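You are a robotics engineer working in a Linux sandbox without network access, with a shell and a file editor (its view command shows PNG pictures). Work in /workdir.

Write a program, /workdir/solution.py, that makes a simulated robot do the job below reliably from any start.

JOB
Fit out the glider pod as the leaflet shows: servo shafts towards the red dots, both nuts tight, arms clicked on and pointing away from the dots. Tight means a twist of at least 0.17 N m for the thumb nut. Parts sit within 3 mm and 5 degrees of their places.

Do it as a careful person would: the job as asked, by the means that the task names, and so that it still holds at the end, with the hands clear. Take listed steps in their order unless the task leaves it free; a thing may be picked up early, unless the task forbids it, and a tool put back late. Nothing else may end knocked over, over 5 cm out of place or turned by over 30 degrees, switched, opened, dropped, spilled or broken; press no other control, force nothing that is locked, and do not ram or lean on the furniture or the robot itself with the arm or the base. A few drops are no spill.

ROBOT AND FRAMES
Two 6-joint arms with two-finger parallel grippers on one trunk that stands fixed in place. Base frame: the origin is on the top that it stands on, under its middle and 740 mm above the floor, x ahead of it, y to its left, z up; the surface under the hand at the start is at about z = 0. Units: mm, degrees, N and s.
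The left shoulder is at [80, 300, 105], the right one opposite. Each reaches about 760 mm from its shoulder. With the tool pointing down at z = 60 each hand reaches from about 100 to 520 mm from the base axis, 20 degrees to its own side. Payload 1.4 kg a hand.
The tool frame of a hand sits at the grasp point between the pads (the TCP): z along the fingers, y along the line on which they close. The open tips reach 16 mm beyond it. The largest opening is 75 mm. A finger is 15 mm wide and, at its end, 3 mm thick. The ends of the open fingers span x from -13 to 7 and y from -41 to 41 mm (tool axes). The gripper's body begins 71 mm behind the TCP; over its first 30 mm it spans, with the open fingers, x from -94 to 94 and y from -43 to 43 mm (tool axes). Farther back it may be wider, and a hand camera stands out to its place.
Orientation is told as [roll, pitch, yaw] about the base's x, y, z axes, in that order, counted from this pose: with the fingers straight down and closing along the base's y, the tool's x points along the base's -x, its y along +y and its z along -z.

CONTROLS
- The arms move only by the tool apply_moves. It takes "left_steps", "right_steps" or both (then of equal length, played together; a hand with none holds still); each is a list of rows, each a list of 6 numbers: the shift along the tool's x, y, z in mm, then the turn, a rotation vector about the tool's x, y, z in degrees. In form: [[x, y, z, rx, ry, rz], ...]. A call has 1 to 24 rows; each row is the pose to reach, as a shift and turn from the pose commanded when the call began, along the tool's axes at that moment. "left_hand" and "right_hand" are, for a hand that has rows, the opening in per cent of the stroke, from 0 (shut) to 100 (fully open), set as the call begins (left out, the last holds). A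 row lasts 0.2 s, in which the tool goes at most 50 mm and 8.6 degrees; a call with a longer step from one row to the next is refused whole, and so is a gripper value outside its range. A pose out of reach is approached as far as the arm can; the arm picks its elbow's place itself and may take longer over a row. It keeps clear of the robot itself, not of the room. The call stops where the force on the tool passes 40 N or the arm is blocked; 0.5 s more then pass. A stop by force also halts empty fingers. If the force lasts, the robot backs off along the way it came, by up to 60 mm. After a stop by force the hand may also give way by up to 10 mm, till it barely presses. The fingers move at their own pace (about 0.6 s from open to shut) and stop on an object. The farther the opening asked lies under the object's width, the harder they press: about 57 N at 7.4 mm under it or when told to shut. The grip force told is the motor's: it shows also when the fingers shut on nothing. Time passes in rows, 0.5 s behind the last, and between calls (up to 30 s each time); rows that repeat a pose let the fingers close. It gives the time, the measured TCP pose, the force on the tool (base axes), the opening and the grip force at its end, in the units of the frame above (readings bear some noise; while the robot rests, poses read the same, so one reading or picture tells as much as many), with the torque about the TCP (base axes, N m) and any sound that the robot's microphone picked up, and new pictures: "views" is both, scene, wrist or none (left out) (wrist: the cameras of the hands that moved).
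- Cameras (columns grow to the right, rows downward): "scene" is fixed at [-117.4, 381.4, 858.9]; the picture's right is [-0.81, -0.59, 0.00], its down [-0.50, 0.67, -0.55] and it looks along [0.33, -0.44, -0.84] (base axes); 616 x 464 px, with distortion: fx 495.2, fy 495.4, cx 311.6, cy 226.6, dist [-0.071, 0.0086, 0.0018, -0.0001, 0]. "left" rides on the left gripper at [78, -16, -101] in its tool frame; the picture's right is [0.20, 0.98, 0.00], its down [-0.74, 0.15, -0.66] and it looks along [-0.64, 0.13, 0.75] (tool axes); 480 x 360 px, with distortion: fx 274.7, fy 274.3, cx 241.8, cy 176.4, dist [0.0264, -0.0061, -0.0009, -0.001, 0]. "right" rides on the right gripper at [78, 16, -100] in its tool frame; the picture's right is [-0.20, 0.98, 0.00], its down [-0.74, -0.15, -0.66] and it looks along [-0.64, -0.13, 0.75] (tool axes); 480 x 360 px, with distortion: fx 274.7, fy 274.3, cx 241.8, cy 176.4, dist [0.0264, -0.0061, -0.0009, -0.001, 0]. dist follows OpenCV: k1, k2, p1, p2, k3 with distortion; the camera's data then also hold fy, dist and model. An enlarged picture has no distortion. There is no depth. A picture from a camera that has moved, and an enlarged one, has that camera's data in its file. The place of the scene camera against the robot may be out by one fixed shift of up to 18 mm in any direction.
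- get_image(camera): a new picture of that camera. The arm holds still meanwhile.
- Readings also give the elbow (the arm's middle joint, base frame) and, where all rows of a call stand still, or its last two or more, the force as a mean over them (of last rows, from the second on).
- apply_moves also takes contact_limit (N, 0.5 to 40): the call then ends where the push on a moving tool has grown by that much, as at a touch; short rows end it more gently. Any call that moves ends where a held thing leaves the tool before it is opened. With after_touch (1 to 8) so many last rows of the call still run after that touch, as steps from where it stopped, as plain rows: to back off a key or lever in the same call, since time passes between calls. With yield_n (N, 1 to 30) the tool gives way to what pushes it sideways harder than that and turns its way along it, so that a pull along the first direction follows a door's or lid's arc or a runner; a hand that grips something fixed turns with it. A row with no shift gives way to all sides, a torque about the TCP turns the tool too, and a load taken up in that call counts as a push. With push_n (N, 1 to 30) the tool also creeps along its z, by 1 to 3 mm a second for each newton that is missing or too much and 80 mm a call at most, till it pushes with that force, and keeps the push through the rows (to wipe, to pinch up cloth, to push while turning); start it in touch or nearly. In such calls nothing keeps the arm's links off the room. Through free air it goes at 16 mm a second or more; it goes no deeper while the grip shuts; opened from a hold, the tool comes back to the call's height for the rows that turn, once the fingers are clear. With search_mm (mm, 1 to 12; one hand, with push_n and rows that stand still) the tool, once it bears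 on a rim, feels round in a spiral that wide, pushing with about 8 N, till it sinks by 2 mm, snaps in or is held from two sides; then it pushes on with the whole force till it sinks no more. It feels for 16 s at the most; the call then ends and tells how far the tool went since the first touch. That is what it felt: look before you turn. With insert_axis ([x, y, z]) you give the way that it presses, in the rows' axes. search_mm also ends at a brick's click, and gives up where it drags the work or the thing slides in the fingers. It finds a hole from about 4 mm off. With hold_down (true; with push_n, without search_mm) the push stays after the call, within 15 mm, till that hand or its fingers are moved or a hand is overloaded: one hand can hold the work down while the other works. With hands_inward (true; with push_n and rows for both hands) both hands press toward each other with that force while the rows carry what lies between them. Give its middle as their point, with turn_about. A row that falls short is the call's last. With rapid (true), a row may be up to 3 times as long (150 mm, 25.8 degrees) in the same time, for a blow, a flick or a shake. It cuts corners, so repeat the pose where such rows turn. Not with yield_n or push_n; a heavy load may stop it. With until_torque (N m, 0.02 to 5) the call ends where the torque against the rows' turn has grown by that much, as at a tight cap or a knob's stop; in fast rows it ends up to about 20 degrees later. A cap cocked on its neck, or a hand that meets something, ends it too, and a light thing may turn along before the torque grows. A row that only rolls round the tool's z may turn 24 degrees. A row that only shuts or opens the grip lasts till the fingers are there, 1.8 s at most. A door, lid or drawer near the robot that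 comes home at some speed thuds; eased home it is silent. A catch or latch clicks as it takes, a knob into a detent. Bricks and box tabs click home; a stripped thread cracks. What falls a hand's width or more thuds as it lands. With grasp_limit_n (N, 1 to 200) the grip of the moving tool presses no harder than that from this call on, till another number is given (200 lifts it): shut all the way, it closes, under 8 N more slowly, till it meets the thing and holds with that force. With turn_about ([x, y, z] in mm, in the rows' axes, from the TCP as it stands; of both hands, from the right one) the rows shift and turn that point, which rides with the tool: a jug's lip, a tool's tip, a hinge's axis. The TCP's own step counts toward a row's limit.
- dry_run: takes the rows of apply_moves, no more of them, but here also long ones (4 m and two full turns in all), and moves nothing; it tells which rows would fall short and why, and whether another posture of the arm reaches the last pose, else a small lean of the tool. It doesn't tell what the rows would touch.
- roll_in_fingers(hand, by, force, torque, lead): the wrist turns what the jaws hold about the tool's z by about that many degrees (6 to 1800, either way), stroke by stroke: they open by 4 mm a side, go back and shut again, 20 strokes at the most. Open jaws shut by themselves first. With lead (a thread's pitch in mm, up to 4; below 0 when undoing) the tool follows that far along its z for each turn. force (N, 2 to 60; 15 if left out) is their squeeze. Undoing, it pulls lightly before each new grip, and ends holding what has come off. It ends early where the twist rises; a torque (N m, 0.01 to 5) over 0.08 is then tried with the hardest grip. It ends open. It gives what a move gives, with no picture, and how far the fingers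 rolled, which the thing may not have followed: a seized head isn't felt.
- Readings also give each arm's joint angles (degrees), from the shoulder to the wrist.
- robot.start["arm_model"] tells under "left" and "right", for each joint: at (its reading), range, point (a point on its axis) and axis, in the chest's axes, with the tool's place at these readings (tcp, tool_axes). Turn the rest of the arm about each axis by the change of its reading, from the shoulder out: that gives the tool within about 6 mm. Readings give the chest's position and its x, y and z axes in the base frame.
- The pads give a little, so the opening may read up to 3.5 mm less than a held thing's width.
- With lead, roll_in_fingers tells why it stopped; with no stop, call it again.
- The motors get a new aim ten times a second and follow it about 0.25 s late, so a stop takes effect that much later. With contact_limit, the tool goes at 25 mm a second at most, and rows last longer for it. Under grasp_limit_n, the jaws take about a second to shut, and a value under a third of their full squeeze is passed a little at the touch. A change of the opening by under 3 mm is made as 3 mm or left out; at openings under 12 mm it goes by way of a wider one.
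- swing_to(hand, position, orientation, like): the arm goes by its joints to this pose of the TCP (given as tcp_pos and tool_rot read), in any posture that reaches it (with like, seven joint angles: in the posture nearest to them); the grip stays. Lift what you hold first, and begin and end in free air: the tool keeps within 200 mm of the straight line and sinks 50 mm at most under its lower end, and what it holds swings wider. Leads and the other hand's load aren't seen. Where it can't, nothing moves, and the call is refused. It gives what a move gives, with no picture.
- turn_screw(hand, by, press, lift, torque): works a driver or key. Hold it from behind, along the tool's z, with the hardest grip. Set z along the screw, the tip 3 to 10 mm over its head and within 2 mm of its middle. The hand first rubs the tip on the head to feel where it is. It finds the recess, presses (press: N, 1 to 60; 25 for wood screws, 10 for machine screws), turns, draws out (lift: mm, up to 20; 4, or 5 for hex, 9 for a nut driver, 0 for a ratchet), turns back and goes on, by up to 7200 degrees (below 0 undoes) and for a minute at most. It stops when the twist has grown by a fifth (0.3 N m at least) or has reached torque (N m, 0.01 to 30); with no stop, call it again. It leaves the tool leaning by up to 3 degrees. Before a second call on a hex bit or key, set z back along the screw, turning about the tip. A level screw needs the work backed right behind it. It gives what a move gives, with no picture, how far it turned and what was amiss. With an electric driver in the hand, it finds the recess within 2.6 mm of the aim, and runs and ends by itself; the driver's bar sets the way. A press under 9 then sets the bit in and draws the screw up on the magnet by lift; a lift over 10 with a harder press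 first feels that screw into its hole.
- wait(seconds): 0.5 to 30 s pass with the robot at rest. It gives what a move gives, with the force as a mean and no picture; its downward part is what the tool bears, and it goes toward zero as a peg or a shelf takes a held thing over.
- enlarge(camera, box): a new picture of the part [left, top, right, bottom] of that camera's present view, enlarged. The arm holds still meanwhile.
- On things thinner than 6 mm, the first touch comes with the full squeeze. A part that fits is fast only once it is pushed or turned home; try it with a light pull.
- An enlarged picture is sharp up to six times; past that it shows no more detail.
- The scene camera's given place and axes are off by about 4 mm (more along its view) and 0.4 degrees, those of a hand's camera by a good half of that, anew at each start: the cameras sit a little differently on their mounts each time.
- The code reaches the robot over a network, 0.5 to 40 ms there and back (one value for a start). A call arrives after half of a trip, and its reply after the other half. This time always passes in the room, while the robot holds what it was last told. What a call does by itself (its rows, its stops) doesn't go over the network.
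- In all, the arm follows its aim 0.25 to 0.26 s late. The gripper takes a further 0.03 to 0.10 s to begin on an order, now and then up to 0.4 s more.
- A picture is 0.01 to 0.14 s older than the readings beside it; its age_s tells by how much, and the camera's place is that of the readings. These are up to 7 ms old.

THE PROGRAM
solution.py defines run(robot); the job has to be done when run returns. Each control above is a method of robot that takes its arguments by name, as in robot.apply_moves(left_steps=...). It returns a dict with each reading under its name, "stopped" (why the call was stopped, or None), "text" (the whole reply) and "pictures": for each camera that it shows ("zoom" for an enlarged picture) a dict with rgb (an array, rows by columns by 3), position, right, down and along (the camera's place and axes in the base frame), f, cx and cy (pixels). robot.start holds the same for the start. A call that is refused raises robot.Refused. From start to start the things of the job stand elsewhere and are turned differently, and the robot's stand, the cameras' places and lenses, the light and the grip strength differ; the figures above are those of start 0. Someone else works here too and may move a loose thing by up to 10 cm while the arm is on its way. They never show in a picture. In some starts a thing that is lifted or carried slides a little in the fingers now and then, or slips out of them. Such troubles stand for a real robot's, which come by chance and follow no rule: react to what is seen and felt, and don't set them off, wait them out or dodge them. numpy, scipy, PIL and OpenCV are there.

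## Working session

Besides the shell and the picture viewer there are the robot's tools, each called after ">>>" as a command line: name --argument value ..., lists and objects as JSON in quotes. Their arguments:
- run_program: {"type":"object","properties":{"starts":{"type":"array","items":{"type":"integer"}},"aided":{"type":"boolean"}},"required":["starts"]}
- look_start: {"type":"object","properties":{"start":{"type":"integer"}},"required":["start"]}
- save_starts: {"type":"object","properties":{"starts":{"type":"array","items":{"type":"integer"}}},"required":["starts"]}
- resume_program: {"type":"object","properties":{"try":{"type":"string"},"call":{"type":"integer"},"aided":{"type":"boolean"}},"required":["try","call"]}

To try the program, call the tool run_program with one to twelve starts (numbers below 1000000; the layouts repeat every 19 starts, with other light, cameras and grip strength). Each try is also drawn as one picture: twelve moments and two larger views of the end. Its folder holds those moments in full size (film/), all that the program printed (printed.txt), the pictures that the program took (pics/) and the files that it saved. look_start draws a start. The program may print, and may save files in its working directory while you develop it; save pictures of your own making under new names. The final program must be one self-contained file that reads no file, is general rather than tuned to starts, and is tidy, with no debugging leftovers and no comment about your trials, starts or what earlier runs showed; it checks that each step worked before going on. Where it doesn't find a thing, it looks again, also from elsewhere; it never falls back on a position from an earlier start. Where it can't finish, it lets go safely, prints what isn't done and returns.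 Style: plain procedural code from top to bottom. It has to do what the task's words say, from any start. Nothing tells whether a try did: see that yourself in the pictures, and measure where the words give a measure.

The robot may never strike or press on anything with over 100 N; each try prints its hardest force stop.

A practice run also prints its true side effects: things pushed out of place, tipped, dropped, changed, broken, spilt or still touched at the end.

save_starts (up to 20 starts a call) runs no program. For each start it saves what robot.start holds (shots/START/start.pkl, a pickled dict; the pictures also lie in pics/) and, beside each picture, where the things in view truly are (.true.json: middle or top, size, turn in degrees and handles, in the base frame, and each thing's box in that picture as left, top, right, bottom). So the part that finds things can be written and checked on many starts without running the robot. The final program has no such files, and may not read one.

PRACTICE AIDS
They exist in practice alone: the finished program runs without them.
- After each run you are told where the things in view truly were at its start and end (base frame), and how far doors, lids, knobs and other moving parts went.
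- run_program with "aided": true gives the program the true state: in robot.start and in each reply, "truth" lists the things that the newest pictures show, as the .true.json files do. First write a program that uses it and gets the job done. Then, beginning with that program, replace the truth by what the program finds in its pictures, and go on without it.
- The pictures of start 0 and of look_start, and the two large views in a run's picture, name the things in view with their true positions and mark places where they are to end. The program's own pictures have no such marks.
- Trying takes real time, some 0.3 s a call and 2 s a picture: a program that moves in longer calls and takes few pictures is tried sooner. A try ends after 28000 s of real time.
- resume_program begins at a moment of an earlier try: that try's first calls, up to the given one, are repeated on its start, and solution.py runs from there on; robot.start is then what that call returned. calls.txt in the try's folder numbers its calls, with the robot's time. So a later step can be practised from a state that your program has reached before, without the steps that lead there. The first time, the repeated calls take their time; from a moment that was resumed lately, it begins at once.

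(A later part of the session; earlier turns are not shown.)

```bash
cd /workdir && sed -n 520,930p solution.py
```

```text
    return found


# ---------------------------------------------------------------- telling how a thing lies that may have tumbled
# A shape is a list of convex pieces, each given by its corners. A stripe is a list of faces in another colour.

def prism(corners, low, high):
    return np.array([(x, y, z) for x, y in corners for z in (low, high)])


def ring(x, radius, count=16):
    return circle(x, 0, radius, 0, ANY, count=count)[:, :2]


def band(corners, low, high):
    return [np.array([(*a, low), (*b, low), (*b, high), (*a, high)]) for a, b in zip(corners, corners[1:] + corners[:1])]


SHAPES = {
    "servo": [prism(box_corners(0, 0, 20, 10), 0, 39), prism(box_corners(0, 0, 27, 8.8), 26.8, 29.4), prism(ring(10, 3), 39, 45)],
    "nut": [prism(ring(0, 12), 5.4, 13), prism(ring(0, 4.8), 0, 5.4)],
    "arm": [prism(ring(0, 5.8), 0, 10), prism([(0, 5), (-23, 2.9), (-27, 1), (-27, -1), (-23, -2.9), (0, -5)], 6.5, 9.6)],
    "battery": [np.vstack([prism(box_corners(0, 0, 26 - x, 14.5 - y), z, 29 - z) for x, y, z in 4 - 4 * np.eye(3)])],
}
STRIPES = {
    "servo": band(box_corners(0, 0, 20, 10), 10.7, 20.6), "battery": [prism(box_corners(0, 0, 21, 8.85), 29, 29)[::2]],
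    "nut": [prism(ring(0, 2.85), 0, 13)[1::2], prism(ring(0, 2.85)[::-1], 0, 13)[::2]], "arm": [prism(ring(0, 2.6)[::-1], 0, 0)[::2]],
}
CENTRES = {"servo": (0, 0, 16), "nut": (0, 0, 9), "arm": (-8, 0, 7), "battery": (0, 0, 14.5)}
# The ways a thing can lie: its turn from upright and, unless it can be fitted from there, its turn when it is next set down.
LIES = {kind: [SimpleNamespace(turn=turn, after=after) for turn, after in turns] for kind, turns in {
    "servo": [((90, 0, 0), (10, 0, 0)), ((-90, 0, 0), (-10, 0, 0)), ((0, 76, 0), (0, 6, 0)), ((0, -76, 0), (0, -6, 0)),
              ((0, -165, 0), (0, -80, 0))],
    "nut": [((0, 35, 0), (0, 0, 0)), ((0, 90, 0), (0, 10, 0)), ((0, 180, 0), (0, 95, 0))],
    "arm": [((90, 0, 0), (12, 0, 0)), ((-90, 0, 0), (-12, 0, 0)), ((0, -16, 0), None), ((0, -180, 0), (0, -92, 0))],
    "battery": [((90, 0, 0), (15, 0, 0)), ((180, 0, 0), (105, 0, 0)), ((0, 90, 0), (0, 15, 0))],
}.items()}


def table_colour(rgb):
    red, green, blue = rgb.transpose(2, 0, 1)
    return (green > 1.07 * red + 2) & (green > 1.05 * blue) & (red > 0.45 * green)


def colour_masks(view, kind):
    """Where the view has the colours of this kind's shape, of its stripe and of its most telling part."""
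    rgb = cv2.GaussianBlur(view.rgb, (0, 0), 0.6)
    table = np.median(rgb[table_colour(rgb)], 0) if table_colour(rgb).any() else rgb.mean((0, 1))
    red, light, blue = np.log((rgb + 12) / (table + 12)).transpose(2, 0, 1)
    red, blue = red - light, blue - light
    grey, azure = (red > 0.13) & (red < 0.55) & (blue > -0.15), blue - red > 0.45
    white, brass, green = grey & (light > 0.05), (red > 0) & (red < 0.8) & (blue < -0.22), (red < -0.1) & (red + blue < -0.35)
    hollow = cv2.morphologyEx(light, cv2.MORPH_BLACKHAT, np.ones((round(view.fx / 50) * 2 + 1,) * 2, np.uint8))
    return {"servo": (grey | azure | brass | (light < -0.9), azure, azure), "nut": (brass | white | (hollow > 0.3), hollow > 0.3, brass),
            "arm": (grey & (light > -1.2), hollow > 0.15, white), "battery": (green | grey, white, green)}[kind]


def at_rest(kind, turn):
    """The pose of a thing that touches the table with this turn from upright, with its centre over the origin."""
    pose = shifted(0, 0, 0, *turn) @ shifted(*-np.array(CENTRES[kind]))
    return raised(pose, -carried(pose, np.vstack(SHAPES[kind]))[:, 2].min())


def silhouette(view, pose, pieces):
    mask = np.zeros(view.rgb.shape[:2], np.uint8)
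    for piece in pieces:
        corners = 16 * pixels(view, carried(inv(view.camera) @ pose, piece))
        cv2.fillConvexPoly(mask, cv2.convexHull(corners.astype(np.int32)), 1, shift=4)
    return mask


def painted(view, pose, pieces, votes):
    """The sum of the votes in the pixels that these pieces cover, and their number."""
    cast = votes[silhouette(view, pose, pieces) > 0]
    return np.array([cast.sum(), np.count_nonzero(cast)])


def bare_round(view, kind, pose):
    """The share of a thing's surroundings that is bare table."""
    near, far = (cv2.dilate(silhouette(view, pose, SHAPES[kind]), np.ones((round(view.fx * share) * 2 + 1,) * 2, np.uint8))
                 for share in (0.008, 0.03))
    around = (far > near) & ~view.hidden
    return table_colour(view.rgb)[around].sum() / max(around.sum(), 1)


def likeness(ballots, kind, pose):
    """How many square mm more speak for the thing at this pose than against it, and how many it covers."""
    total = np.zeros(2)
    for view, shape_votes, stripe_votes in ballots:
        eye = carried(inv(pose), view.camera[:3, 3])
        faces = [face for face in STRIPES[kind] if np.cross(face[1] - face[0], face[2] - face[1]) @ (eye - face[0]) > 0]
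        counts = painted(view, pose, SHAPES[kind], shape_votes) + 2 * painted(view, pose, faces, stripe_votes)
        total += counts * (carried(inv(view.camera), carried(pose, CENTRES[kind]))[2] / view.fx) ** 2
    return total


def ballots_for(views, kind):
    return [(view, *(((2 * mask - 1) * ~view.hidden).astype(np.int8) for mask in colour_masks(view, kind)[:2])) for view in views]


def climb(ballots, kind, pose, ways, strides):
    """Shifts and turns a pose in these ways, by ever shorter strides, while the thing gets more like what the views show."""
    best = likeness(ballots, kind, pose)
    for stride in strides:
        for _ in range(6):
            steps = [sign * stride * np.array(way) for way in ways for sign in (1, -1)]
            poses = [shifted(*step[:3]) @ turned_about(carried(pose, CENTRES[kind]), step[3:]) @ pose for step in steps]
            scores = [likeness(ballots, kind, one) for one in poses]
            k = np.argmax(np.array(scores)[:, 0])
            if scores[k][0] <= best[0]:
                break
            best, pose = scores[k], poses[k]
    return SimpleNamespace(pose=pose, score=best[0], share=best[0] / max(best[1], 1))


def aligned(ballot, kind, pose):
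    """Shifts a pose across one view's line of sight, to where that view shows the thing."""
    return climb([ballot], kind, pose, [(*axis, 0, 0, 0) for axis in ballot[0].camera[:3, :2].T], (2, 1, 0.5))


def lie_at(views, kind, point):
    """The likeliest way that a thing lies on the table near this point. Upright, its lie is None.

    What doesn't lie free, with the table showing round it, gets no share.
    """
    ballots, ways, found = ballots_for(views, kind), [(1, 0, 0, 0, 0, 0), (0, 1, 0, 0, 0, 0), (0, 0, 0, 0, 0, 4)], []
    for lie in [None] + LIES[kind]:
        pose = at_rest(kind, lie.turn if lie else (0, 0, 0))
        tries = [climb(ballots, kind, shifted(*point[:2], rz=turn) @ pose, ways, (4,)) for turn in range(0, 360, 30)]
        pose = climb(ballots, kind, max(tries, key=lambda one: one.score).pose, ways, (2, 1, 0.5, 0.25)).pose
        singly = [aligned(ballot, kind, pose) for ballot in ballots]   # the views' places disagree by some mm
        bare = np.mean([bare_round(view, kind, one.pose) for view, one in zip(views, singly)])
        found.append(SimpleNamespace(pose=pose, lie=lie, score=sum(one.score for one in singly),
                                     share=np.mean([one.share for one in singly]) * (bare > 0.72)))
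    return max(found, key=lambda one: one.score)


def blobs(view, kind):
    """The middles of the patches that have this kind's telling colour and could be as large as it."""
    span = np.ptp(np.vstack(SHAPES[kind]), axis=0).max()
    mask = cv2.morphologyEx((colour_masks(view, kind)[2] & ~view.hidden).astype(np.uint8), cv2.MORPH_OPEN, np.ones((2, 2), np.uint8))
    found = []
    for contour in cv2.findContours(mask, cv2.RETR_EXTERNAL, cv2.CHAIN_APPROX_SIMPLE)[0]:
        (x, y), sides, _ = cv2.minAreaRect(on_plane(view, contour, CENTRES[kind][2])[:, :2].astype(np.float32))
        if cv2.contourArea(contour) > 25 and 0.4 * span < max(sides) < 1.7 * span and norm(view.camera[:2, 3] - (x, y)) < 350:
            found.append(np.array([x, y, CENTRES[kind][2]]))
    return found


# ---------------------------------------------------------------- moving

CLEAR_HEIGHT = 98   # over everything on the table but the leaflet
FIXTURES = [solid((-50, 50), (-50, 50), (0, 100)), solid((-25, 25), (-25, 25), (0, 900)),
            solid((0, 110), (250, 350), (0, 110)), solid((0, 110), (-350, -250), (0, 110))]
BODY = np.array([(x, y, -71) for x in np.linspace(-94, 6, 5) for y in (-43, 0, 43)]   # the gripper, its camera and the wrist
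                + [(x, y, z) for x, z in ((30, -105), (60, -100), (84, -93), (100, -108), (-130, -140)) for y in (-30, 0, 30)])
CELL, MAP_CORNER, MAP_SHAPE = 4.0, np.array([-40.0, -640.0]), (200, 320)
LEVELS = np.arange(0, 90, 10)
BOX = np.array([(x, y, z) for x in (-1, 0, 1) for y in (-1, 1) for z in (-1, 1)])


class Unfinished(Exception):
    """The job can't be carried on."""


def cells_of(points):
    return np.round((np.asarray(points)[..., :2] - MAP_CORNER) / CELL).astype(np.int32)


def on_map(grid, points):
    cells = np.clip(cells_of(points), 0, np.array(MAP_SHAPE) - 1)
    return grid[cells[..., 0], cells[..., 1]]


def footprint(pose, half):
    """The cells of the map under a solid."""
    corners = cv2.convexHull(np.ascontiguousarray(cells_of(carried(pose, BOX * half))[:, ::-1]))
    return cv2.fillConvexPoly(np.zeros(MAP_SHAPE, np.uint8), corners, 1) > 0


def widened(grid, margin):
    return cv2.dilate(grid, cv2.getStructuringElement(cv2.MORPH_ELLIPSE, (2 * round(margin / CELL) + 1,) * 2))


def solids_of(things):
    return [one for thing in things if thing.state != "doubtful" for one in solids_at(thing.kind, thing.pose)]


def hand_points(width, held=None):
    """Points all over the gripper and what it holds, in the tool frame."""
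    corners = np.vstack([finger_sections(width, side)[:-1] for side in (-1, 1)])
    points = [BODY, corners.reshape(-1, 3), (corners[:, :2] + corners[:, 2:]).reshape(-1, 3) / 2]
    if held:
        points += [carried(pose, BOX * half) for pose, half in solids_at(held.kind, held.in_hand)]
    return np.vstack(points)


def clearances(job, points, apart_from=None):
    """How far each of these points is from the things, the robot's fixed parts and the leaning leaflet."""
    least = on_map(job.leaflet_distance, points - 0.45 * points[:, 2:] * (1, 0, 0))
    for pose, half in FIXTURES + solids_of(t for t in job.things if t is not apart_from and t.state != "held"):
        beyond = abs(carried(inv(pose), points)) - half
        least = np.minimum(least, norm(np.maximum(beyond, 0), axis=1) + np.minimum(beyond.max(1), 0))
    return least


def clearance(job, points, apart_from=None):
    return clearances(job, points, apart_from).min()


def act(job, hand, rows, opening=None, **options):
    """One call of apply_moves; the opening is in mm."""
    if opening is not None:
        options[hand.name + "_hand"] = float(np.clip(opening / 0.75, 0, 100))
    options[hand.name + "_steps"] = [[float(value) for value in row] for row in rows]
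    reply = job.robot.apply_moves(**options)
    take_readings(hand, reply)
    job.heard += [line for line in reply["text"].splitlines() if line.strip().startswith("heard")]
    return reply


def stand(job, hand, rows, opening=None, **options):
    return act(job, hand, np.zeros((rows, 6)), opening, **options)


def trace(job, hand, corners, pace, opening=None, **options):
    """Goes from the first of these poses, where it is, through the others, at most so many mm a row. Tells whether it got to their end."""
    poses = corners[:1]
    for corner in corners[1:]:
        last, step = poses[-1], as_step(inv(poses[-1]) @ corner)
        count = int(max(norm(step[:3]) / pace, norm(step[3:]) / 7.2)) + 1
        poses += [last @ shifted(*step * (k + 1) / count) for k in range(count)]
    for first in range(0, len(poses) - 1, 24):
        rows = [as_step(inv(poses[first]) @ pose) for pose in poses[first + 1:first + 25]]
        if act(job, hand, rows, opening, **options)["stopped"]:
            return False
    return True


def glide(job, hand, target, pace=12, **options):
    """Takes the true tool straight to a near pose."""
    return trace(job, hand, [true_tool(hand), target], pace, **options)


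def rise(job, hand, height, pace=6):
    """Takes the tool straight up, or with a height below 0 down."""
    return glide(job, hand, raised(true_tool(hand), height), pace)


def push(job, hand, force, **options):
    """Presses straight down with this force."""
    return stand(job, hand, 8, push_n=force, insert_axis=(-true_tool(hand)[2, :3]).tolist(), **options)


def ease_off(job, hand):
    """Takes the push off what the tool bears on."""
    for _ in range(6):
        force = stand(job, hand, 2)[hand.name + "_ft_force"][2]
        if force < 3:
            break
        rise(job, hand, force, 4)


def follow(job, hand, path, opening=None, pace=48, **options):
    """Goes through joint angles row by row."""
    return trace(job, hand, [chain(hand, joints)[0] for joints in [hand.joints] + path], pace, opening, **options)


def passable(job, hand, path):
    """Asks the robot, which keeps its arms off itself and off each other, whether it would go through these joint angles."""
    picked = [path[k] for k in np.unique(np.linspace(0, len(path) - 1, 24).round().astype(int))]
    rows = [as_step(inv(chain(hand, hand.joints)[0]) @ chain(hand, joints)[0]).tolist() for joints in picked]
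    return "fall short" not in job.robot.dry_run(**{hand.name + "_steps": rows})["text"]


def lifted(hand, pose, height=CLEAR_HEIGHT):
    """The joint angles over a pose with hand and load above a height.

    The tool leans out where the wrist needs it, and fingers that point at the arm's base are drawn back from it.
    """
    outward = shifted(rz=bearing(hand, pose[:3, 3]))[:3, 0]
    points, way = hand_points(hand.width, hand.held), outward * max(0, -pose[:3, 2] @ outward) + (0, 0, 1)
    for lean in range(0, 60, 5):
        leaned = turned_about(carried(pose, (0, 0, 35)), lean * np.cross(outward, (0, 0, 1))) @ pose
        joints = solve(hand, shifted(*way * max(0, height - carried(leaned, points)[:, 2].min())) @ leaned, 1.5)
        if joints is not None:
            return joints
    return None


def posed(hand, joints):
    posture = chain(hand, joints)
    return true_pose(hand, posture, posture[0])


def between(hand, start, end):
    """Joint angles row by row from one posture to another, with a soft start and end."""
    poses = [chain(hand, start + (end - start) * share)[0] for share in np.linspace(0, 1, 7)]
    steps = np.array([as_step(inv(a) @ b) for a, b in zip(poses, poses[1:])])
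    count = int(6 * max(norm(steps[:, :3], axis=1).max() / 34, norm(steps[:, 3:], axis=1).max() / 6.2)) + 1
    shares = np.linspace(0, 1, count + 1)[1:]
    return [start + (end - start) * (share - 0.04 * np.sin(2 * np.pi * share)) for share in shares]


def route(job, hand, end):
    """Joint angles row by row: those that lead up, and those that lead across by the freest way and down to the end."""
    points, best = hand_points(75, hand.held), None
    for height, drawn_in in ((0, False), (0, True), (25, False), (25, True)):
        ends = [lifted(hand, posed(hand, joints), CLEAR_HEIGHT + height) for joints in (hand.joints, end)]
        if ends[1] is None:
            continue
        if ends[0] is None:   # at the edge of its range, the arm is lifted from the shoulder
            ends[0] = hand.joints - (0, 18, 0, 0, 0, 0)
        if drawn_in:
            ends[1:1] = [np.r_[joints[0], 0, 100, 70, 90, joints[5]] for joints in ends]
        across = [joints for a, b in zip(ends, ends[1:]) for joints in between(hand, a, b)]
        room = min(clearance(job, carried(posed(hand, joints), points)) for joints in across)
        if best is None or room > best[0] + 3:
            best = room, between(hand, hand.joints, ends[0]), across + between(hand, ends[-1], end)
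        if room > 12:
            break
    if best is None:
        raise Unfinished("the %s arm finds no way" % hand.name)
    return best[1:]


def terrain(job):
    """The least height at which a load passes each place."""
    heights = job.heights
    for pose, half in FIXTURES + solids_of(thing for thing in job.things if thing.state != "held"):
        heights = np.maximum(heights, footprint(pose, half) * carried(pose, BOX * half)[:, 2].max())
    return widened(heights, 12) + 14


def tracks(hand, heights, start, end):
    """Level tracks from one place to another, each by way of a third; short ones over the bare table come first."""
    price, found = 0.2 + np.clip((widened(heights, 16) - 20) / 45, 0, 1), []
    for turn in range(-40, 101, 5):
        for radius in range(200, 501, 30):
            corners = np.array([start, carried(shifted(*hand.points[0], rz=-hand.side * turn), (radius, 0, 0))[:2], end])
            lengths = np.r_[0, np.cumsum(norm(np.diff(corners, axis=0), axis=1))]
            along = np.linspace(0, lengths[-1], int(lengths[-1] / 14) + 2)
            track = np.array([np.interp(along, lengths, values) for values in corners.T]).T
            found.append((on_map(price, track).mean() * lengths[-1], track))
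    return [track for _, track in sorted(found, key=lambda one: one[0])]


def low_route(job, hand, end):
    """Joint angles row by row that take a load to the end as low as may be, where a fall would do no harm; or None."""
    heights, points = terrain(job), hand_points(hand.width, hand.held)
    ranked = tracks(hand, heights, true_tool(hand)[:2, 3], posed(hand, end)[:2, 3])
    for track in (ranked[k] for k in (0, 2, 5, 10, 20, 40)):
        poses = [posed(hand, joints) for joints in np.linspace(hand.joints, end, len(track))]
        poses = [shifted(*place, rz=bearing(hand, place) - bearing(hand, pose[:3, 3])) @ shifted(*-pose[:3, 3]) @ pose
                 for pose, place in zip(poses, track)]
        needs = [(on_map(heights, there) - there[:, 2]).max() for there in (carried(pose, points) for pose in poses)]
        path = [lifted(hand, raised(pose, need), 0) for pose, need in zip(poses, maximum_filter1d(needs, 3))] + [end]
        if all(joints is not None and clearance(job, carried(posed(hand, joints), points)) > 6 for joints in path[:-1]):
            if passable(job, hand, path):
                return path
    return None


def travel(job, hand, end, opening=None):
    """Takes the arm to these joint angles; the fingers move once they are clear. Tells whether it got there."""
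    if end is None:
        return False
    low = hand.held and low_route(job, hand, end)
    if low:
        return follow(job, hand, low, pace=24)
    up, onward = route(job, hand, end)
    if opening is None or len(up) < 2 and abs(up[0] - hand.joints).max() < 1:
        return follow(job, hand, up + onward, opening)
    return follow(job, hand, up) and follow(job, hand, onward, opening)


def station(hand, inward, radius, height, roll):
    """The joint angles with the fingers down, by their bearing from the arm's base and their roll, both counted inward."""
    wrist = shifted(*hand.points[0][:2], height, rz=-hand.side * inward) @ shifted(radius + 44, rz=-hand.side * roll)
    return lifted(hand, wrist @ shifted(-44) @ DOWN)


def park(job, hand):
    end = station(hand, -25, 190, 145, 0)
    if end is not None and abs(hand.joints - end).max() > 8:
        travel(job, hand, end)


def park_other(job, hand):
    park(job, job.hands[hand is job.hands[0]])


# ---------------------------------------------------------------- looking

STATIONS = [(0, 270, 150, 0), (-20, 170, 150, -50), (20, 170, 150, -50), (40, 270, 150, -50), (60, 270, 150, 0),
            (70, 170, 150, 100), (20, 170, 150, 50), (-20, 170, 150, 100)]


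def look(job, hand, point=None, half=40):
    """The view of the hand's camera and, with a point, the part within half mm of it enlarged."""
    take_readings(hand, job.robot.wait(seconds=0.5))
    tool = true_tool(hand)
    views = [new_view(job.robot.get_image(camera=hand.name)["pictures"][hand.name], tool @ hand.mount)]
    if point is not None:
        seen = carried(inv(views[0].camera), point)
        size = np.clip(half * views[0].fx / max(seen[2], 50), 30, 150) * np.array([4 / 3, 1])
        middle = np.clip(pixels(views[0], seen), size, np.array(views[0].rgb.shape[1::-1]) - 1 - size)
        box = [int(value) for value in (*(middle - size), *(middle + size))]
        views.append(new_view(job.robot.enlarge(camera=hand.name, box=box)["pictures"]["zoom"], views[0].camera))
    for view in views:
        view.hidden = covered_by_hand(view, tool, hand.width)
```

```bash
cd /workdir && sed -n 930,1300p solution.py
```

```text
        view.hidden = covered_by_hand(view, tool, hand.width)
        view.hand, view.posture, view.read = hand, chain(hand, hand.joints), hand.read
    return views


def find_mount(job, hand):
    """Finds where the camera sits on the gripper from the open fingers in its pictures."""
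    views = []
    for inward, radius, height, roll in STATIONS[:3]:
        travel(job, hand, station(hand, inward, radius, height, roll), opening=75)
        views += look(job, hand, carried(true_tool(hand), (0, 0, 0)), 45)
    for view in views:
        view.camera, view.hidden = hand.mount, None
    fingers = fit(views, finger_outline(hand.width), np.eye(4), (4, 4, 5, 0.3, 0.3, 0.3), 7)
    if fingers.share < 0.4:
        raise Unfinished("the %s camera doesn't show the fingers" % hand.name)
    hand.mount = inv(fingers.pose) @ hand.mount


def survey(job, hand, turned=0):
    """Views of the table from all stations."""
    views = []
    park_other(job, hand)
    for inward, radius, height, roll in STATIONS:
        if travel(job, hand, station(hand, inward + turned, radius, height, roll), opening=4):
            views += look(job, hand)
    park(job, hand)
    return views


# ---------------------------------------------------------------- the pod as the arms' common measure

def new_thing(kind, pose, state, lie=None):
    """A thing that is doubtful, loose, held or fitted. Its score tells how well it was seen: infinite from near."""
    return SimpleNamespace(kind=kind, pose=pose, state=state, lie=lie, score=0, in_hand=None)


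def forget(job, thing):
    job.things, thing.score = [other for other in job.things if other is not thing], 0


def landmarks(job):
    """The outline of the pod with all that is fitted to it."""
    rows = []
    for thing in job.things:
        if thing.state == "fitted":
            part, place = OUTLINES[thing.kind].copy(), inv(job.pod.pose) @ thing.pose
            part[:, 9] += place[2, 3]
            part[:, 0:3] = carried(place, part[:, 0:3])
            part[:, 3:9] = (part[:, 3:9].reshape(-1, 3) @ place[:3, :3].T).reshape(-1, 6)
            rows.append(part)
    return np.vstack(rows)


def note_sighting(job, view, pod_seen):
    """Keeps where the hand was for a view that showed the pod at this pose."""
    tool = job.pod.pose @ inv(pod_seen) @ view.camera @ inv(view.hand.mount)
    view.hand.sightings = view.hand.sightings[-24:] + [(view.posture, view.read, tool)]


def refresh(views):
    """Gives the views the camera poses that the arms' errors, as now known, lead to."""
    for view in views:
        view.camera = true_pose(view.hand, view.posture, view.read) @ view.hand.mount


def relocate(job, views, reach=3.0):
    """Corrects the hand's true pose by where its views show the pod. Tells whether they do."""
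    hand = views[0].hand
    pod = fit(views, landmarks(job), job.pod.pose, (2, 2, 2, 0.5, 0.5, 0.5), reach, solids_of(job.things),
              inv(job.pod.pose) @ true_tool(hand))
    if pod.share < 0.55 or pod.hits < 60:
        return False
    note_sighting(job, views[0], pod.pose)
    hand.patch = job.pod.pose @ inv(pod.pose) @ hand.patch
    refresh(views)
    if hand.held:
        hand.held.pose = true_tool(hand) @ hand.held.in_hand
    return True


def pods_in(views):
    """For each view that shows the pod, the view and the pod's pose in it."""
    found = []
    for view in views:
        fits = [one for one in spot(view, "pod", 0, (10, 10, 15, 4, 4, 8)) if one.share > 0.7 and one.hits > 100]
        if fits:
            found.append((view, max(fits, key=lambda one: one.hits).pose))
    return found


def find_pod(job, views):
    found = pods_in(views)
    if not found:
        return False
    first = found[0][1]
    x, y, _, _, _, turn = np.median([as_step(inv(levelled(first)) @ levelled(pose)) for _, pose in found], 0)
    job.pod = new_thing("pod", shifted(*first[:2, 3], rz=yaw_of(first)) @ shifted(x, y, rz=turn), "fitted")
    job.things.append(job.pod)
    for view, pose in found:
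        note_sighting(job, view, pose)
    return True


def measure_arm(job, hand):
    """Shows the pod to the hand's camera in several postures and works out the arm's errors from that."""
    views = []
    calibrate(hand)
    for along, roll, lean in ((60, -55, 0), (-40, -90, 0), (0, -20, 20), (-60, 15, 0), (40, 55, 0), (80, 90, 15), (0, 30, 0)):
        point = carried(job.pod.pose, (0, along * hand.side, 128))
        azimuth = bearing(hand, point)
        pose = shifted(*point, rz=azimuth) @ shifted(ry=-lean) @ shifted(rz=-hand.side * roll) @ DOWN
        if travel(job, hand, lifted(hand, pose, 110), opening=75):
            views += look(job, hand)
            for view, seen in pods_in(views[-1:]):
                if apart(seen, job.pod.pose) < 40:
                    note_sighting(job, view, seen)
                    calibrate(hand)
    if len(hand.sightings) < 3:
        raise Unfinished("the %s camera doesn't find the pod" % hand.name)
    park(job, hand)
    return views


# ---------------------------------------------------------------- the loose things and the room between them

# The share of its outline that must show: to be sure of a thing from afar, and to know it again from near.
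SURE = {"servo": 0.66, "frame": 0.75, "battery": 0.88, "nut": 0.68, "arm": 0.85}
KNOWN = {"servo": 0.54, "frame": 0.62, "battery": 0.75, "nut": 0.5, "arm": 0.64}
RESTS = {"frame": 16, "arm": 16}   # the height of the holders that these wait on


def set_heights(job, heights):
    job.heights, job.wide_heights = heights, widened(heights, 8)
    job.free_distance = CELL * cv2.distanceTransform((heights == 0).astype(np.uint8), cv2.DIST_L2, 3)


def strike_off(job, thing):
    """Takes a thing off the map, leaving what it rested on."""
    under = np.any([footprint(pose, half + 12) for pose, half in solids_at(thing.kind, thing.pose)], 0)
    rest = thing.pose[2, 3] * (thing.pose[2, 3] > 9 and not thing.lie)
    job.clear[LEVELS >= rest] |= under
    set_heights(job, np.where(under, np.minimum(job.heights, rest), job.heights))


def map_table(job, views):
    """Maps how high things stand on the table, which is where no view sees through to it, and where the leaflet is."""
    cells = np.indices(MAP_SHAPE).transpose(1, 2, 0) * CELL + MAP_CORNER
    for view in views:
        rgb = cv2.GaussianBlur(view.rgb, (0, 0), 1.0)
        table = cv2.erode(table_colour(rgb).astype(np.uint8), np.ones((7, 7), np.uint8))
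        for k, level in enumerate(LEVELS):
            seen = carried(inv(view.camera), np.dstack([cells, np.full(MAP_SHAPE, level)]))
            uv = pixels(view, seen).astype(np.float32)
            shown = (seen[..., 2] > 50) & (norm(seen, axis=2) < 600) & in_sight(view, uv)
            job.shown[k] |= shown
            job.clear[k] |= shown & (cv2.remap(table, uv, None, cv2.INTER_NEAREST) > 0)
            if not level:
                job.bright |= shown & (cv2.remap(rgb, uv, None, cv2.INTER_LINEAR)[..., 0] > 135)
    filled = job.shown & ~job.clear
    filled[3:] = np.logical_and.accumulate(filled[3:])   # nothing floats higher than this
    set_heights(job, np.where(job.shown[0], (filled * (LEVELS[:, None, None] + 5.0)).max(0), LEVELS[-1] + 5))
    strike_off(job, job.pod)   # its solids tell its shape better
    pod_x, pod_y = job.pod.pose[:2, 3]
    sheet = job.bright & filled[0] & (cells[..., 0] > pod_x + 170) & (abs(cells[..., 1] - pod_y) < 300)
    sheet = cv2.morphologyEx(sheet.astype(np.uint8), cv2.MORPH_CLOSE, np.ones((3, 3), np.uint8))
    sheet = cv2.morphologyEx(sheet, cv2.MORPH_OPEN, np.ones((7, 13), np.uint8))
    if sheet.any():
        cv2.fillConvexPoly(sheet, cv2.convexHull(cv2.findNonZero(sheet)), 1)
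        job.leaflet_distance = CELL * cv2.distanceTransform(1 - np.maximum.accumulate(sheet), cv2.DIST_L2, 3)


def behind_pod(job, points, eye):
    return behind(points, eye, solids_at("pod", job.pod.pose))


def settled(job, view, kind, pose):
    """A level pose for a fitted one. The size of a nut or an arm tells its distance poorly: what it rests on tells it better."""
    around = pixels(view, carried(inv(view.camera) @ pose, circle(0, 0, 15, 13, ANY, count=24)[:, :3]))
    columns, rows = np.clip(around, 0, np.array(view.rgb.shape[1::-1]) - 1).astype(int).T
    table = table_colour(view.rgb)[rows, columns] & in_sight(view, around)
    bare, height = (table | behind_pod(job, on_plane(view, around, 0), view.camera[:3, 3])).sum() >= 18, pose[2, 3]
    if kind == "arm" and not 8 < height < DECK or kind == "nut" and (bare and height < 30 or height < 0):
        rest = DECK + 15.5 if kind == "arm" and height > 8 else 0
        sight = carried(pose, (0, 0, 13)) - view.camera[:3, 3]
        pose = shifted(*sight * (np.clip(height, rest - 2, rest + 1) - height) / sight[2]) @ pose
    return levelled(pose)


def spot_anywhere(job, view, kind):
    """The fits of this kind on its holder and, where the map shows nothing that could bear it, on the table."""
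    if kind not in RESTS:
        return spot(view, kind)
    return [one for floor in (RESTS[kind], 0) for one in spot(view, kind, floor)
            if (on_map(job.heights, one.pose[:3, 3]) > 10) == (floor > 0) or kind == "frame" and floor]


def note(job, view, kind, fits, leeway=0.14):
    """Adds fits of this kind to the things known; those that fall short of sure by no more than the leeway as doubtful."""
    for one in fits:
        taken = one.share < SURE[kind] - 0.14 and clearance(job, carried(one.pose, [(0, 0, 5)])) < 12
        if one.share < SURE[kind] - leeway or one.hits < 0.45 * len(OUTLINES[kind]) or taken:
            continue
        same = [t for t in job.things if t.kind == kind and apart(t.pose, one.pose) < (32 if t.lie else 16)]
        if not same:
            same = [new_thing(kind, one.pose, "doubtful")]
            job.things += same
        thing, score = same[0], one.hits * one.share / norm(view.camera[:3, 3] - one.pose[:3, 3])
        if thing.state == "doubtful" and one.share > SURE[kind]:
            thing.state, thing.score = "loose", 0
        if thing.state in ("doubtful", "loose") and score > thing.score:
            thing.pose, thing.score = settled(job, view, kind, one.pose), score


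def notice(job, views, kinds=tuple(SURE), leeway=0.14):
    """Adds the loose things that the views show to those known."""
    for view in views:
        for kind in kinds:
            note(job, view, kind, spot_anywhere(job, view, kind), leeway)


def circle_round(job, hand, point, height, opening):
    """The views of a point from three sides."""
    park_other(job, hand)
    views = []
    for roll in (-75, 0, 75):
        end = lifted(hand, shifted(*point[:2], height, rz=bearing(hand, point) + roll) @ shifted(-45) @ DOWN)
        if end is None or clearance(job, carried(posed(hand, end), hand_points(75))) < 12:
            continue
        if passable(job, hand, np.linspace(hand.joints, end, 7)[1:]) and travel(job, hand, end, opening):
            views.append(look(job, hand, point, 55))
    return views


def examine(job, hand, kind, point, views):
    """Looks closely, where the hand can, at what the views show at this point; and adds it to the things if it is of this kind."""
    views = [enlarged for _, enlarged in circle_round(job, hand, point, 110, 75)] or views
    one = lie_at(views, kind, point)
    if one.share < (0.55 if one.lie else 0.3) or on_map(job.heights, carried(one.pose, CENTRES[kind])) > 0:
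        return
    if not one.lie:   # its outline tells better than its shape which way round it stands
        fits = [fit(views, OUTLINES[kind], guess, (3, 3, 2, 0.05, 0.05, 8), 4, solids_at(kind, guess))
                for guess in (one.pose, one.pose @ shifted(rz=180))]
        one.pose = levelled(max(fits, key=lambda fitted: fitted.hits).pose)
    job.things = [thing for thing in job.things if thing.state != "doubtful" or apart(thing.pose, one.pose) > 25]
    job.things.append(new_thing(kind, one.pose, "loose", one.lie))
    job.things[-1].score = np.inf


def search(job, hand, kind, views):
    """Examines what the views show of this kind's colour and shape where the table was bare, and notices the rest."""
    tried = []
    for view in views if kind in LIES else []:
        for point in blobs(view, kind):
            known = clearance(job, point[None]) < 8 or behind(point[None], view.camera[:3, 3], solids_of(job.things))[0]
            if known or on_map(job.heights, point) > 0 or any(norm(point - other) < 20 for other in tried):
                continue
            tried.append(point)
            showing = [other for other in views if shows(other, point)][:4] or [view]
            one = lie_at(showing, kind, point)
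            if one.share > 0.3:
                examine(job, hand, kind, carried(one.pose, CENTRES[kind]), showing)
    notice(job, views)


def look_around(job, hand, thing):
    """Finds out where and how a thing lies that has got away, or may have tumbled."""
    if thing.lie or thing.kind in LIES and thing.pose[2, 3] < 6:
        forget(job, thing)
        if thing.state == "loose":
            strike_off(job, thing)
    point = thing.pose[:3, 3] * (1, 1, 0)
    search(job, hand, thing.kind, [whole for whole, _ in circle_round(job, hand, point, 135, 4)])


def take_stock(job):
    """Finds the pod, measures both arms against it, and finds the parts."""
    views = []
    for hand in job.hands:
        find_mount(job, hand)
        views += survey(job, hand)
    if not find_pod(job, views):
        views += [view for hand in job.hands for view in survey(job, hand, 12)]
        if not find_pod(job, views):
            raise Unfinished("the pod is not to be seen")
    for hand in job.hands:
        views += measure_arm(job, hand)
    refresh(views)
    map_table(job, views)
    notice(job, views)


# ---------------------------------------------------------------- choosing a grip

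# For each kind: the tool's turn on it, its width there, the fingertips' height on it and how little that grip is liked.
GRIPS = {
    "servo": [(0, 20, 29.5, 0), (180, 20, 29.5, 1), (90, 54, 20, 3), (270, 54, 20, 3)],
    "frame": [(0, 56, -1, 0), (180, 56, -1, 0)],
    "nut": [(turn, 24, 4.5, 0) for turn in range(0, 360, 20)],
    "arm": [(0, 11.6, 4.5, 0), (180, 11.6, 4.5, 4)],
    "battery": [(0, 29, 19, 0), (180, 29, 19, 0), (90, 52, 19, 3), (270, 52, 19, 3)],
}
# For a tumbled thing's x, y and z axes: the point between pads that close along it, and its width there.
PINCHES = {
    "servo": [((0, 0, 28), 54), ((0, 0, 22), 20), ((-7, 0, 19.5), 39)],
    "nut": [((0, 0, 9.2), 24), ((0, 0, 9.2), 24), ((0, 0, 6.5), 13)],
    "arm": [((-10.5, 0, 8), 33), ((0, 0, 5), 11.6), ((0, 0, 5), 10)],
    "battery": [((0, 0, 14.5), 52), ((0, 0, 14.5), 29), ((0, 0, 14.5), 29)],
}
COUNTS = {"servo": 3, "frame": 1, "nut": 2, "arm": 3, "battery": 1}
HEIGHTS = {"servo": 46, "frame": 4, "nut": 13, "arm": 10, "battery": 29}
DEPTHS = {"servo": 27, "frame": 17, "nut": 12.5, "arm": 4.5, "battery": 14.5}   # from the first touch to its place
SHUT, WIDEST = 3, 61   # under the one opening the fingers are empty, over the other they jam between the pod's sides
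FLAT = ("nut", "arm", "battery")   # one view can't tell their depth from their tilt: both are kept unless they have slid
TURNS = {"servo": [0], "frame": [0, 180], "nut": range(0, 360, 20), "arm": [0], "battery": [0, 180]}


def goals(pod):
    """The leaflet's steps: each part's kind and its pose on the pod."""
    steps = [("servo", shifted(0, y, DECK - 27.1)) for y in POCKETS] + [("frame", shifted(z=DECK + 2.2, rz=90))]
    steps += [("nut", shifted(0, y, DECK + 6.1)) for y in STUDS] + [("arm", shifted(10.1, y, DECK + 14.5)) for y in POCKETS]
    return [(kind, pod @ pose) for kind, pose in steps + [("battery", shifted(0, BAY, DECK - 14.3, rz=90))]]


def grips_for(kind, spare):
    """The grips on an upright thing, with the fingers opened so many mm wider than it."""
    grips = []
    for turn, width, height, cost in GRIPS[kind]:
        for lean in [0, 12, -12, 24, -24, 34] + [-37] * (kind == "nut"):
            pose = shifted(z=height + 0.08 * abs(lean), rz=turn) @ shifted(ry=-lean) @ shifted(z=15) @ DOWN
            grips.append(SimpleNamespace(pose=pose, lean=lean, width=width, opening=min(75, width + spare),
                                         over=HEIGHTS[kind] - height + 8, play=2, cost=cost + abs(lean) / 5))
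    return sorted(grips, key=lambda grip: grip.cost)


def tumbled_grips(kind, lie, spare):
    """The grips that close along a level axis of a tumbled thing, with the pads' lowest corner under it."""
    pose, grips = at_rest(kind, lie.turn), []
    top = carried(pose, np.vstack(SHAPES[kind]))[:, 2].max()
    for axis, (point, width) in zip(pose[:3, :3].T, PINCHES[kind]):
        x, y, z = carried(pose, point)
        tips, heading = max(0.8, z - 7), np.degrees(np.arctan2(axis[1], axis[0]))
        for turn in (heading - 90, heading + 90) if abs(axis[2]) < 0.1 else ():
            for lean in (0, 15, -15, 25, -25, 34, -34, 42, 50):
                tool = shifted(x, y, tips, rz=turn) @ shifted(ry=-lean) @ DOWN @ shifted(-np.clip(lean / 6, -4.4, 4.4), 0, -15)
                grips.append(SimpleNamespace(pose=inv(pose) @ tool, lean=lean, width=width, opening=min(75, width + spare),
                                             over=top - tips + 8, play=7, cost=abs(lean) / 10 + width / 20))
    return grips


def touches(thing):
    """The ways to set the shut fingers' tips on top of a thing."""
    x, y, _ = carried(thing.pose, CENTRES[thing.kind])
    top = carried(thing.pose, np.vstack(SHAPES[thing.kind]))[:, 2].max()
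    return [SimpleNamespace(pose=inv(thing.pose) @ shifted(x, y, top, rz=turn) @ shifted(ry=-lean) @ shifted(z=15) @ DOWN,
                            lean=lean, width=0, opening=4, over=15, cost=abs(lean) / 10)
            for turn in range(0, 360, 30) for lean in (0, 20, -20, -38)]


def reaches(hand, tool, lift, margin):
    return solve(hand, raised(tool, lift), margin) is not None and solve(hand, tool, margin + 1) is not None


def allowed(job, hand, tool, grip):
    """Tells whether the robot would take the open fingers down to this pose and a little past it, with its other arm out of the way."""
    if min(norm(tool[:2, 3] - place) for place in [(0, 0)] + [one.points[0, :2] for one in job.hands]) > 240:
        return True
    park_other(job, hand)
    if abs(hand.width - grip.opening) > 3 and not hand.held:
        travel(job, hand, lifted(hand, true_tool(hand)), grip.opening)
    past = 2 if grip.opening > grip.width + 10 else 0.5   # a narrow grip is the last resort
```

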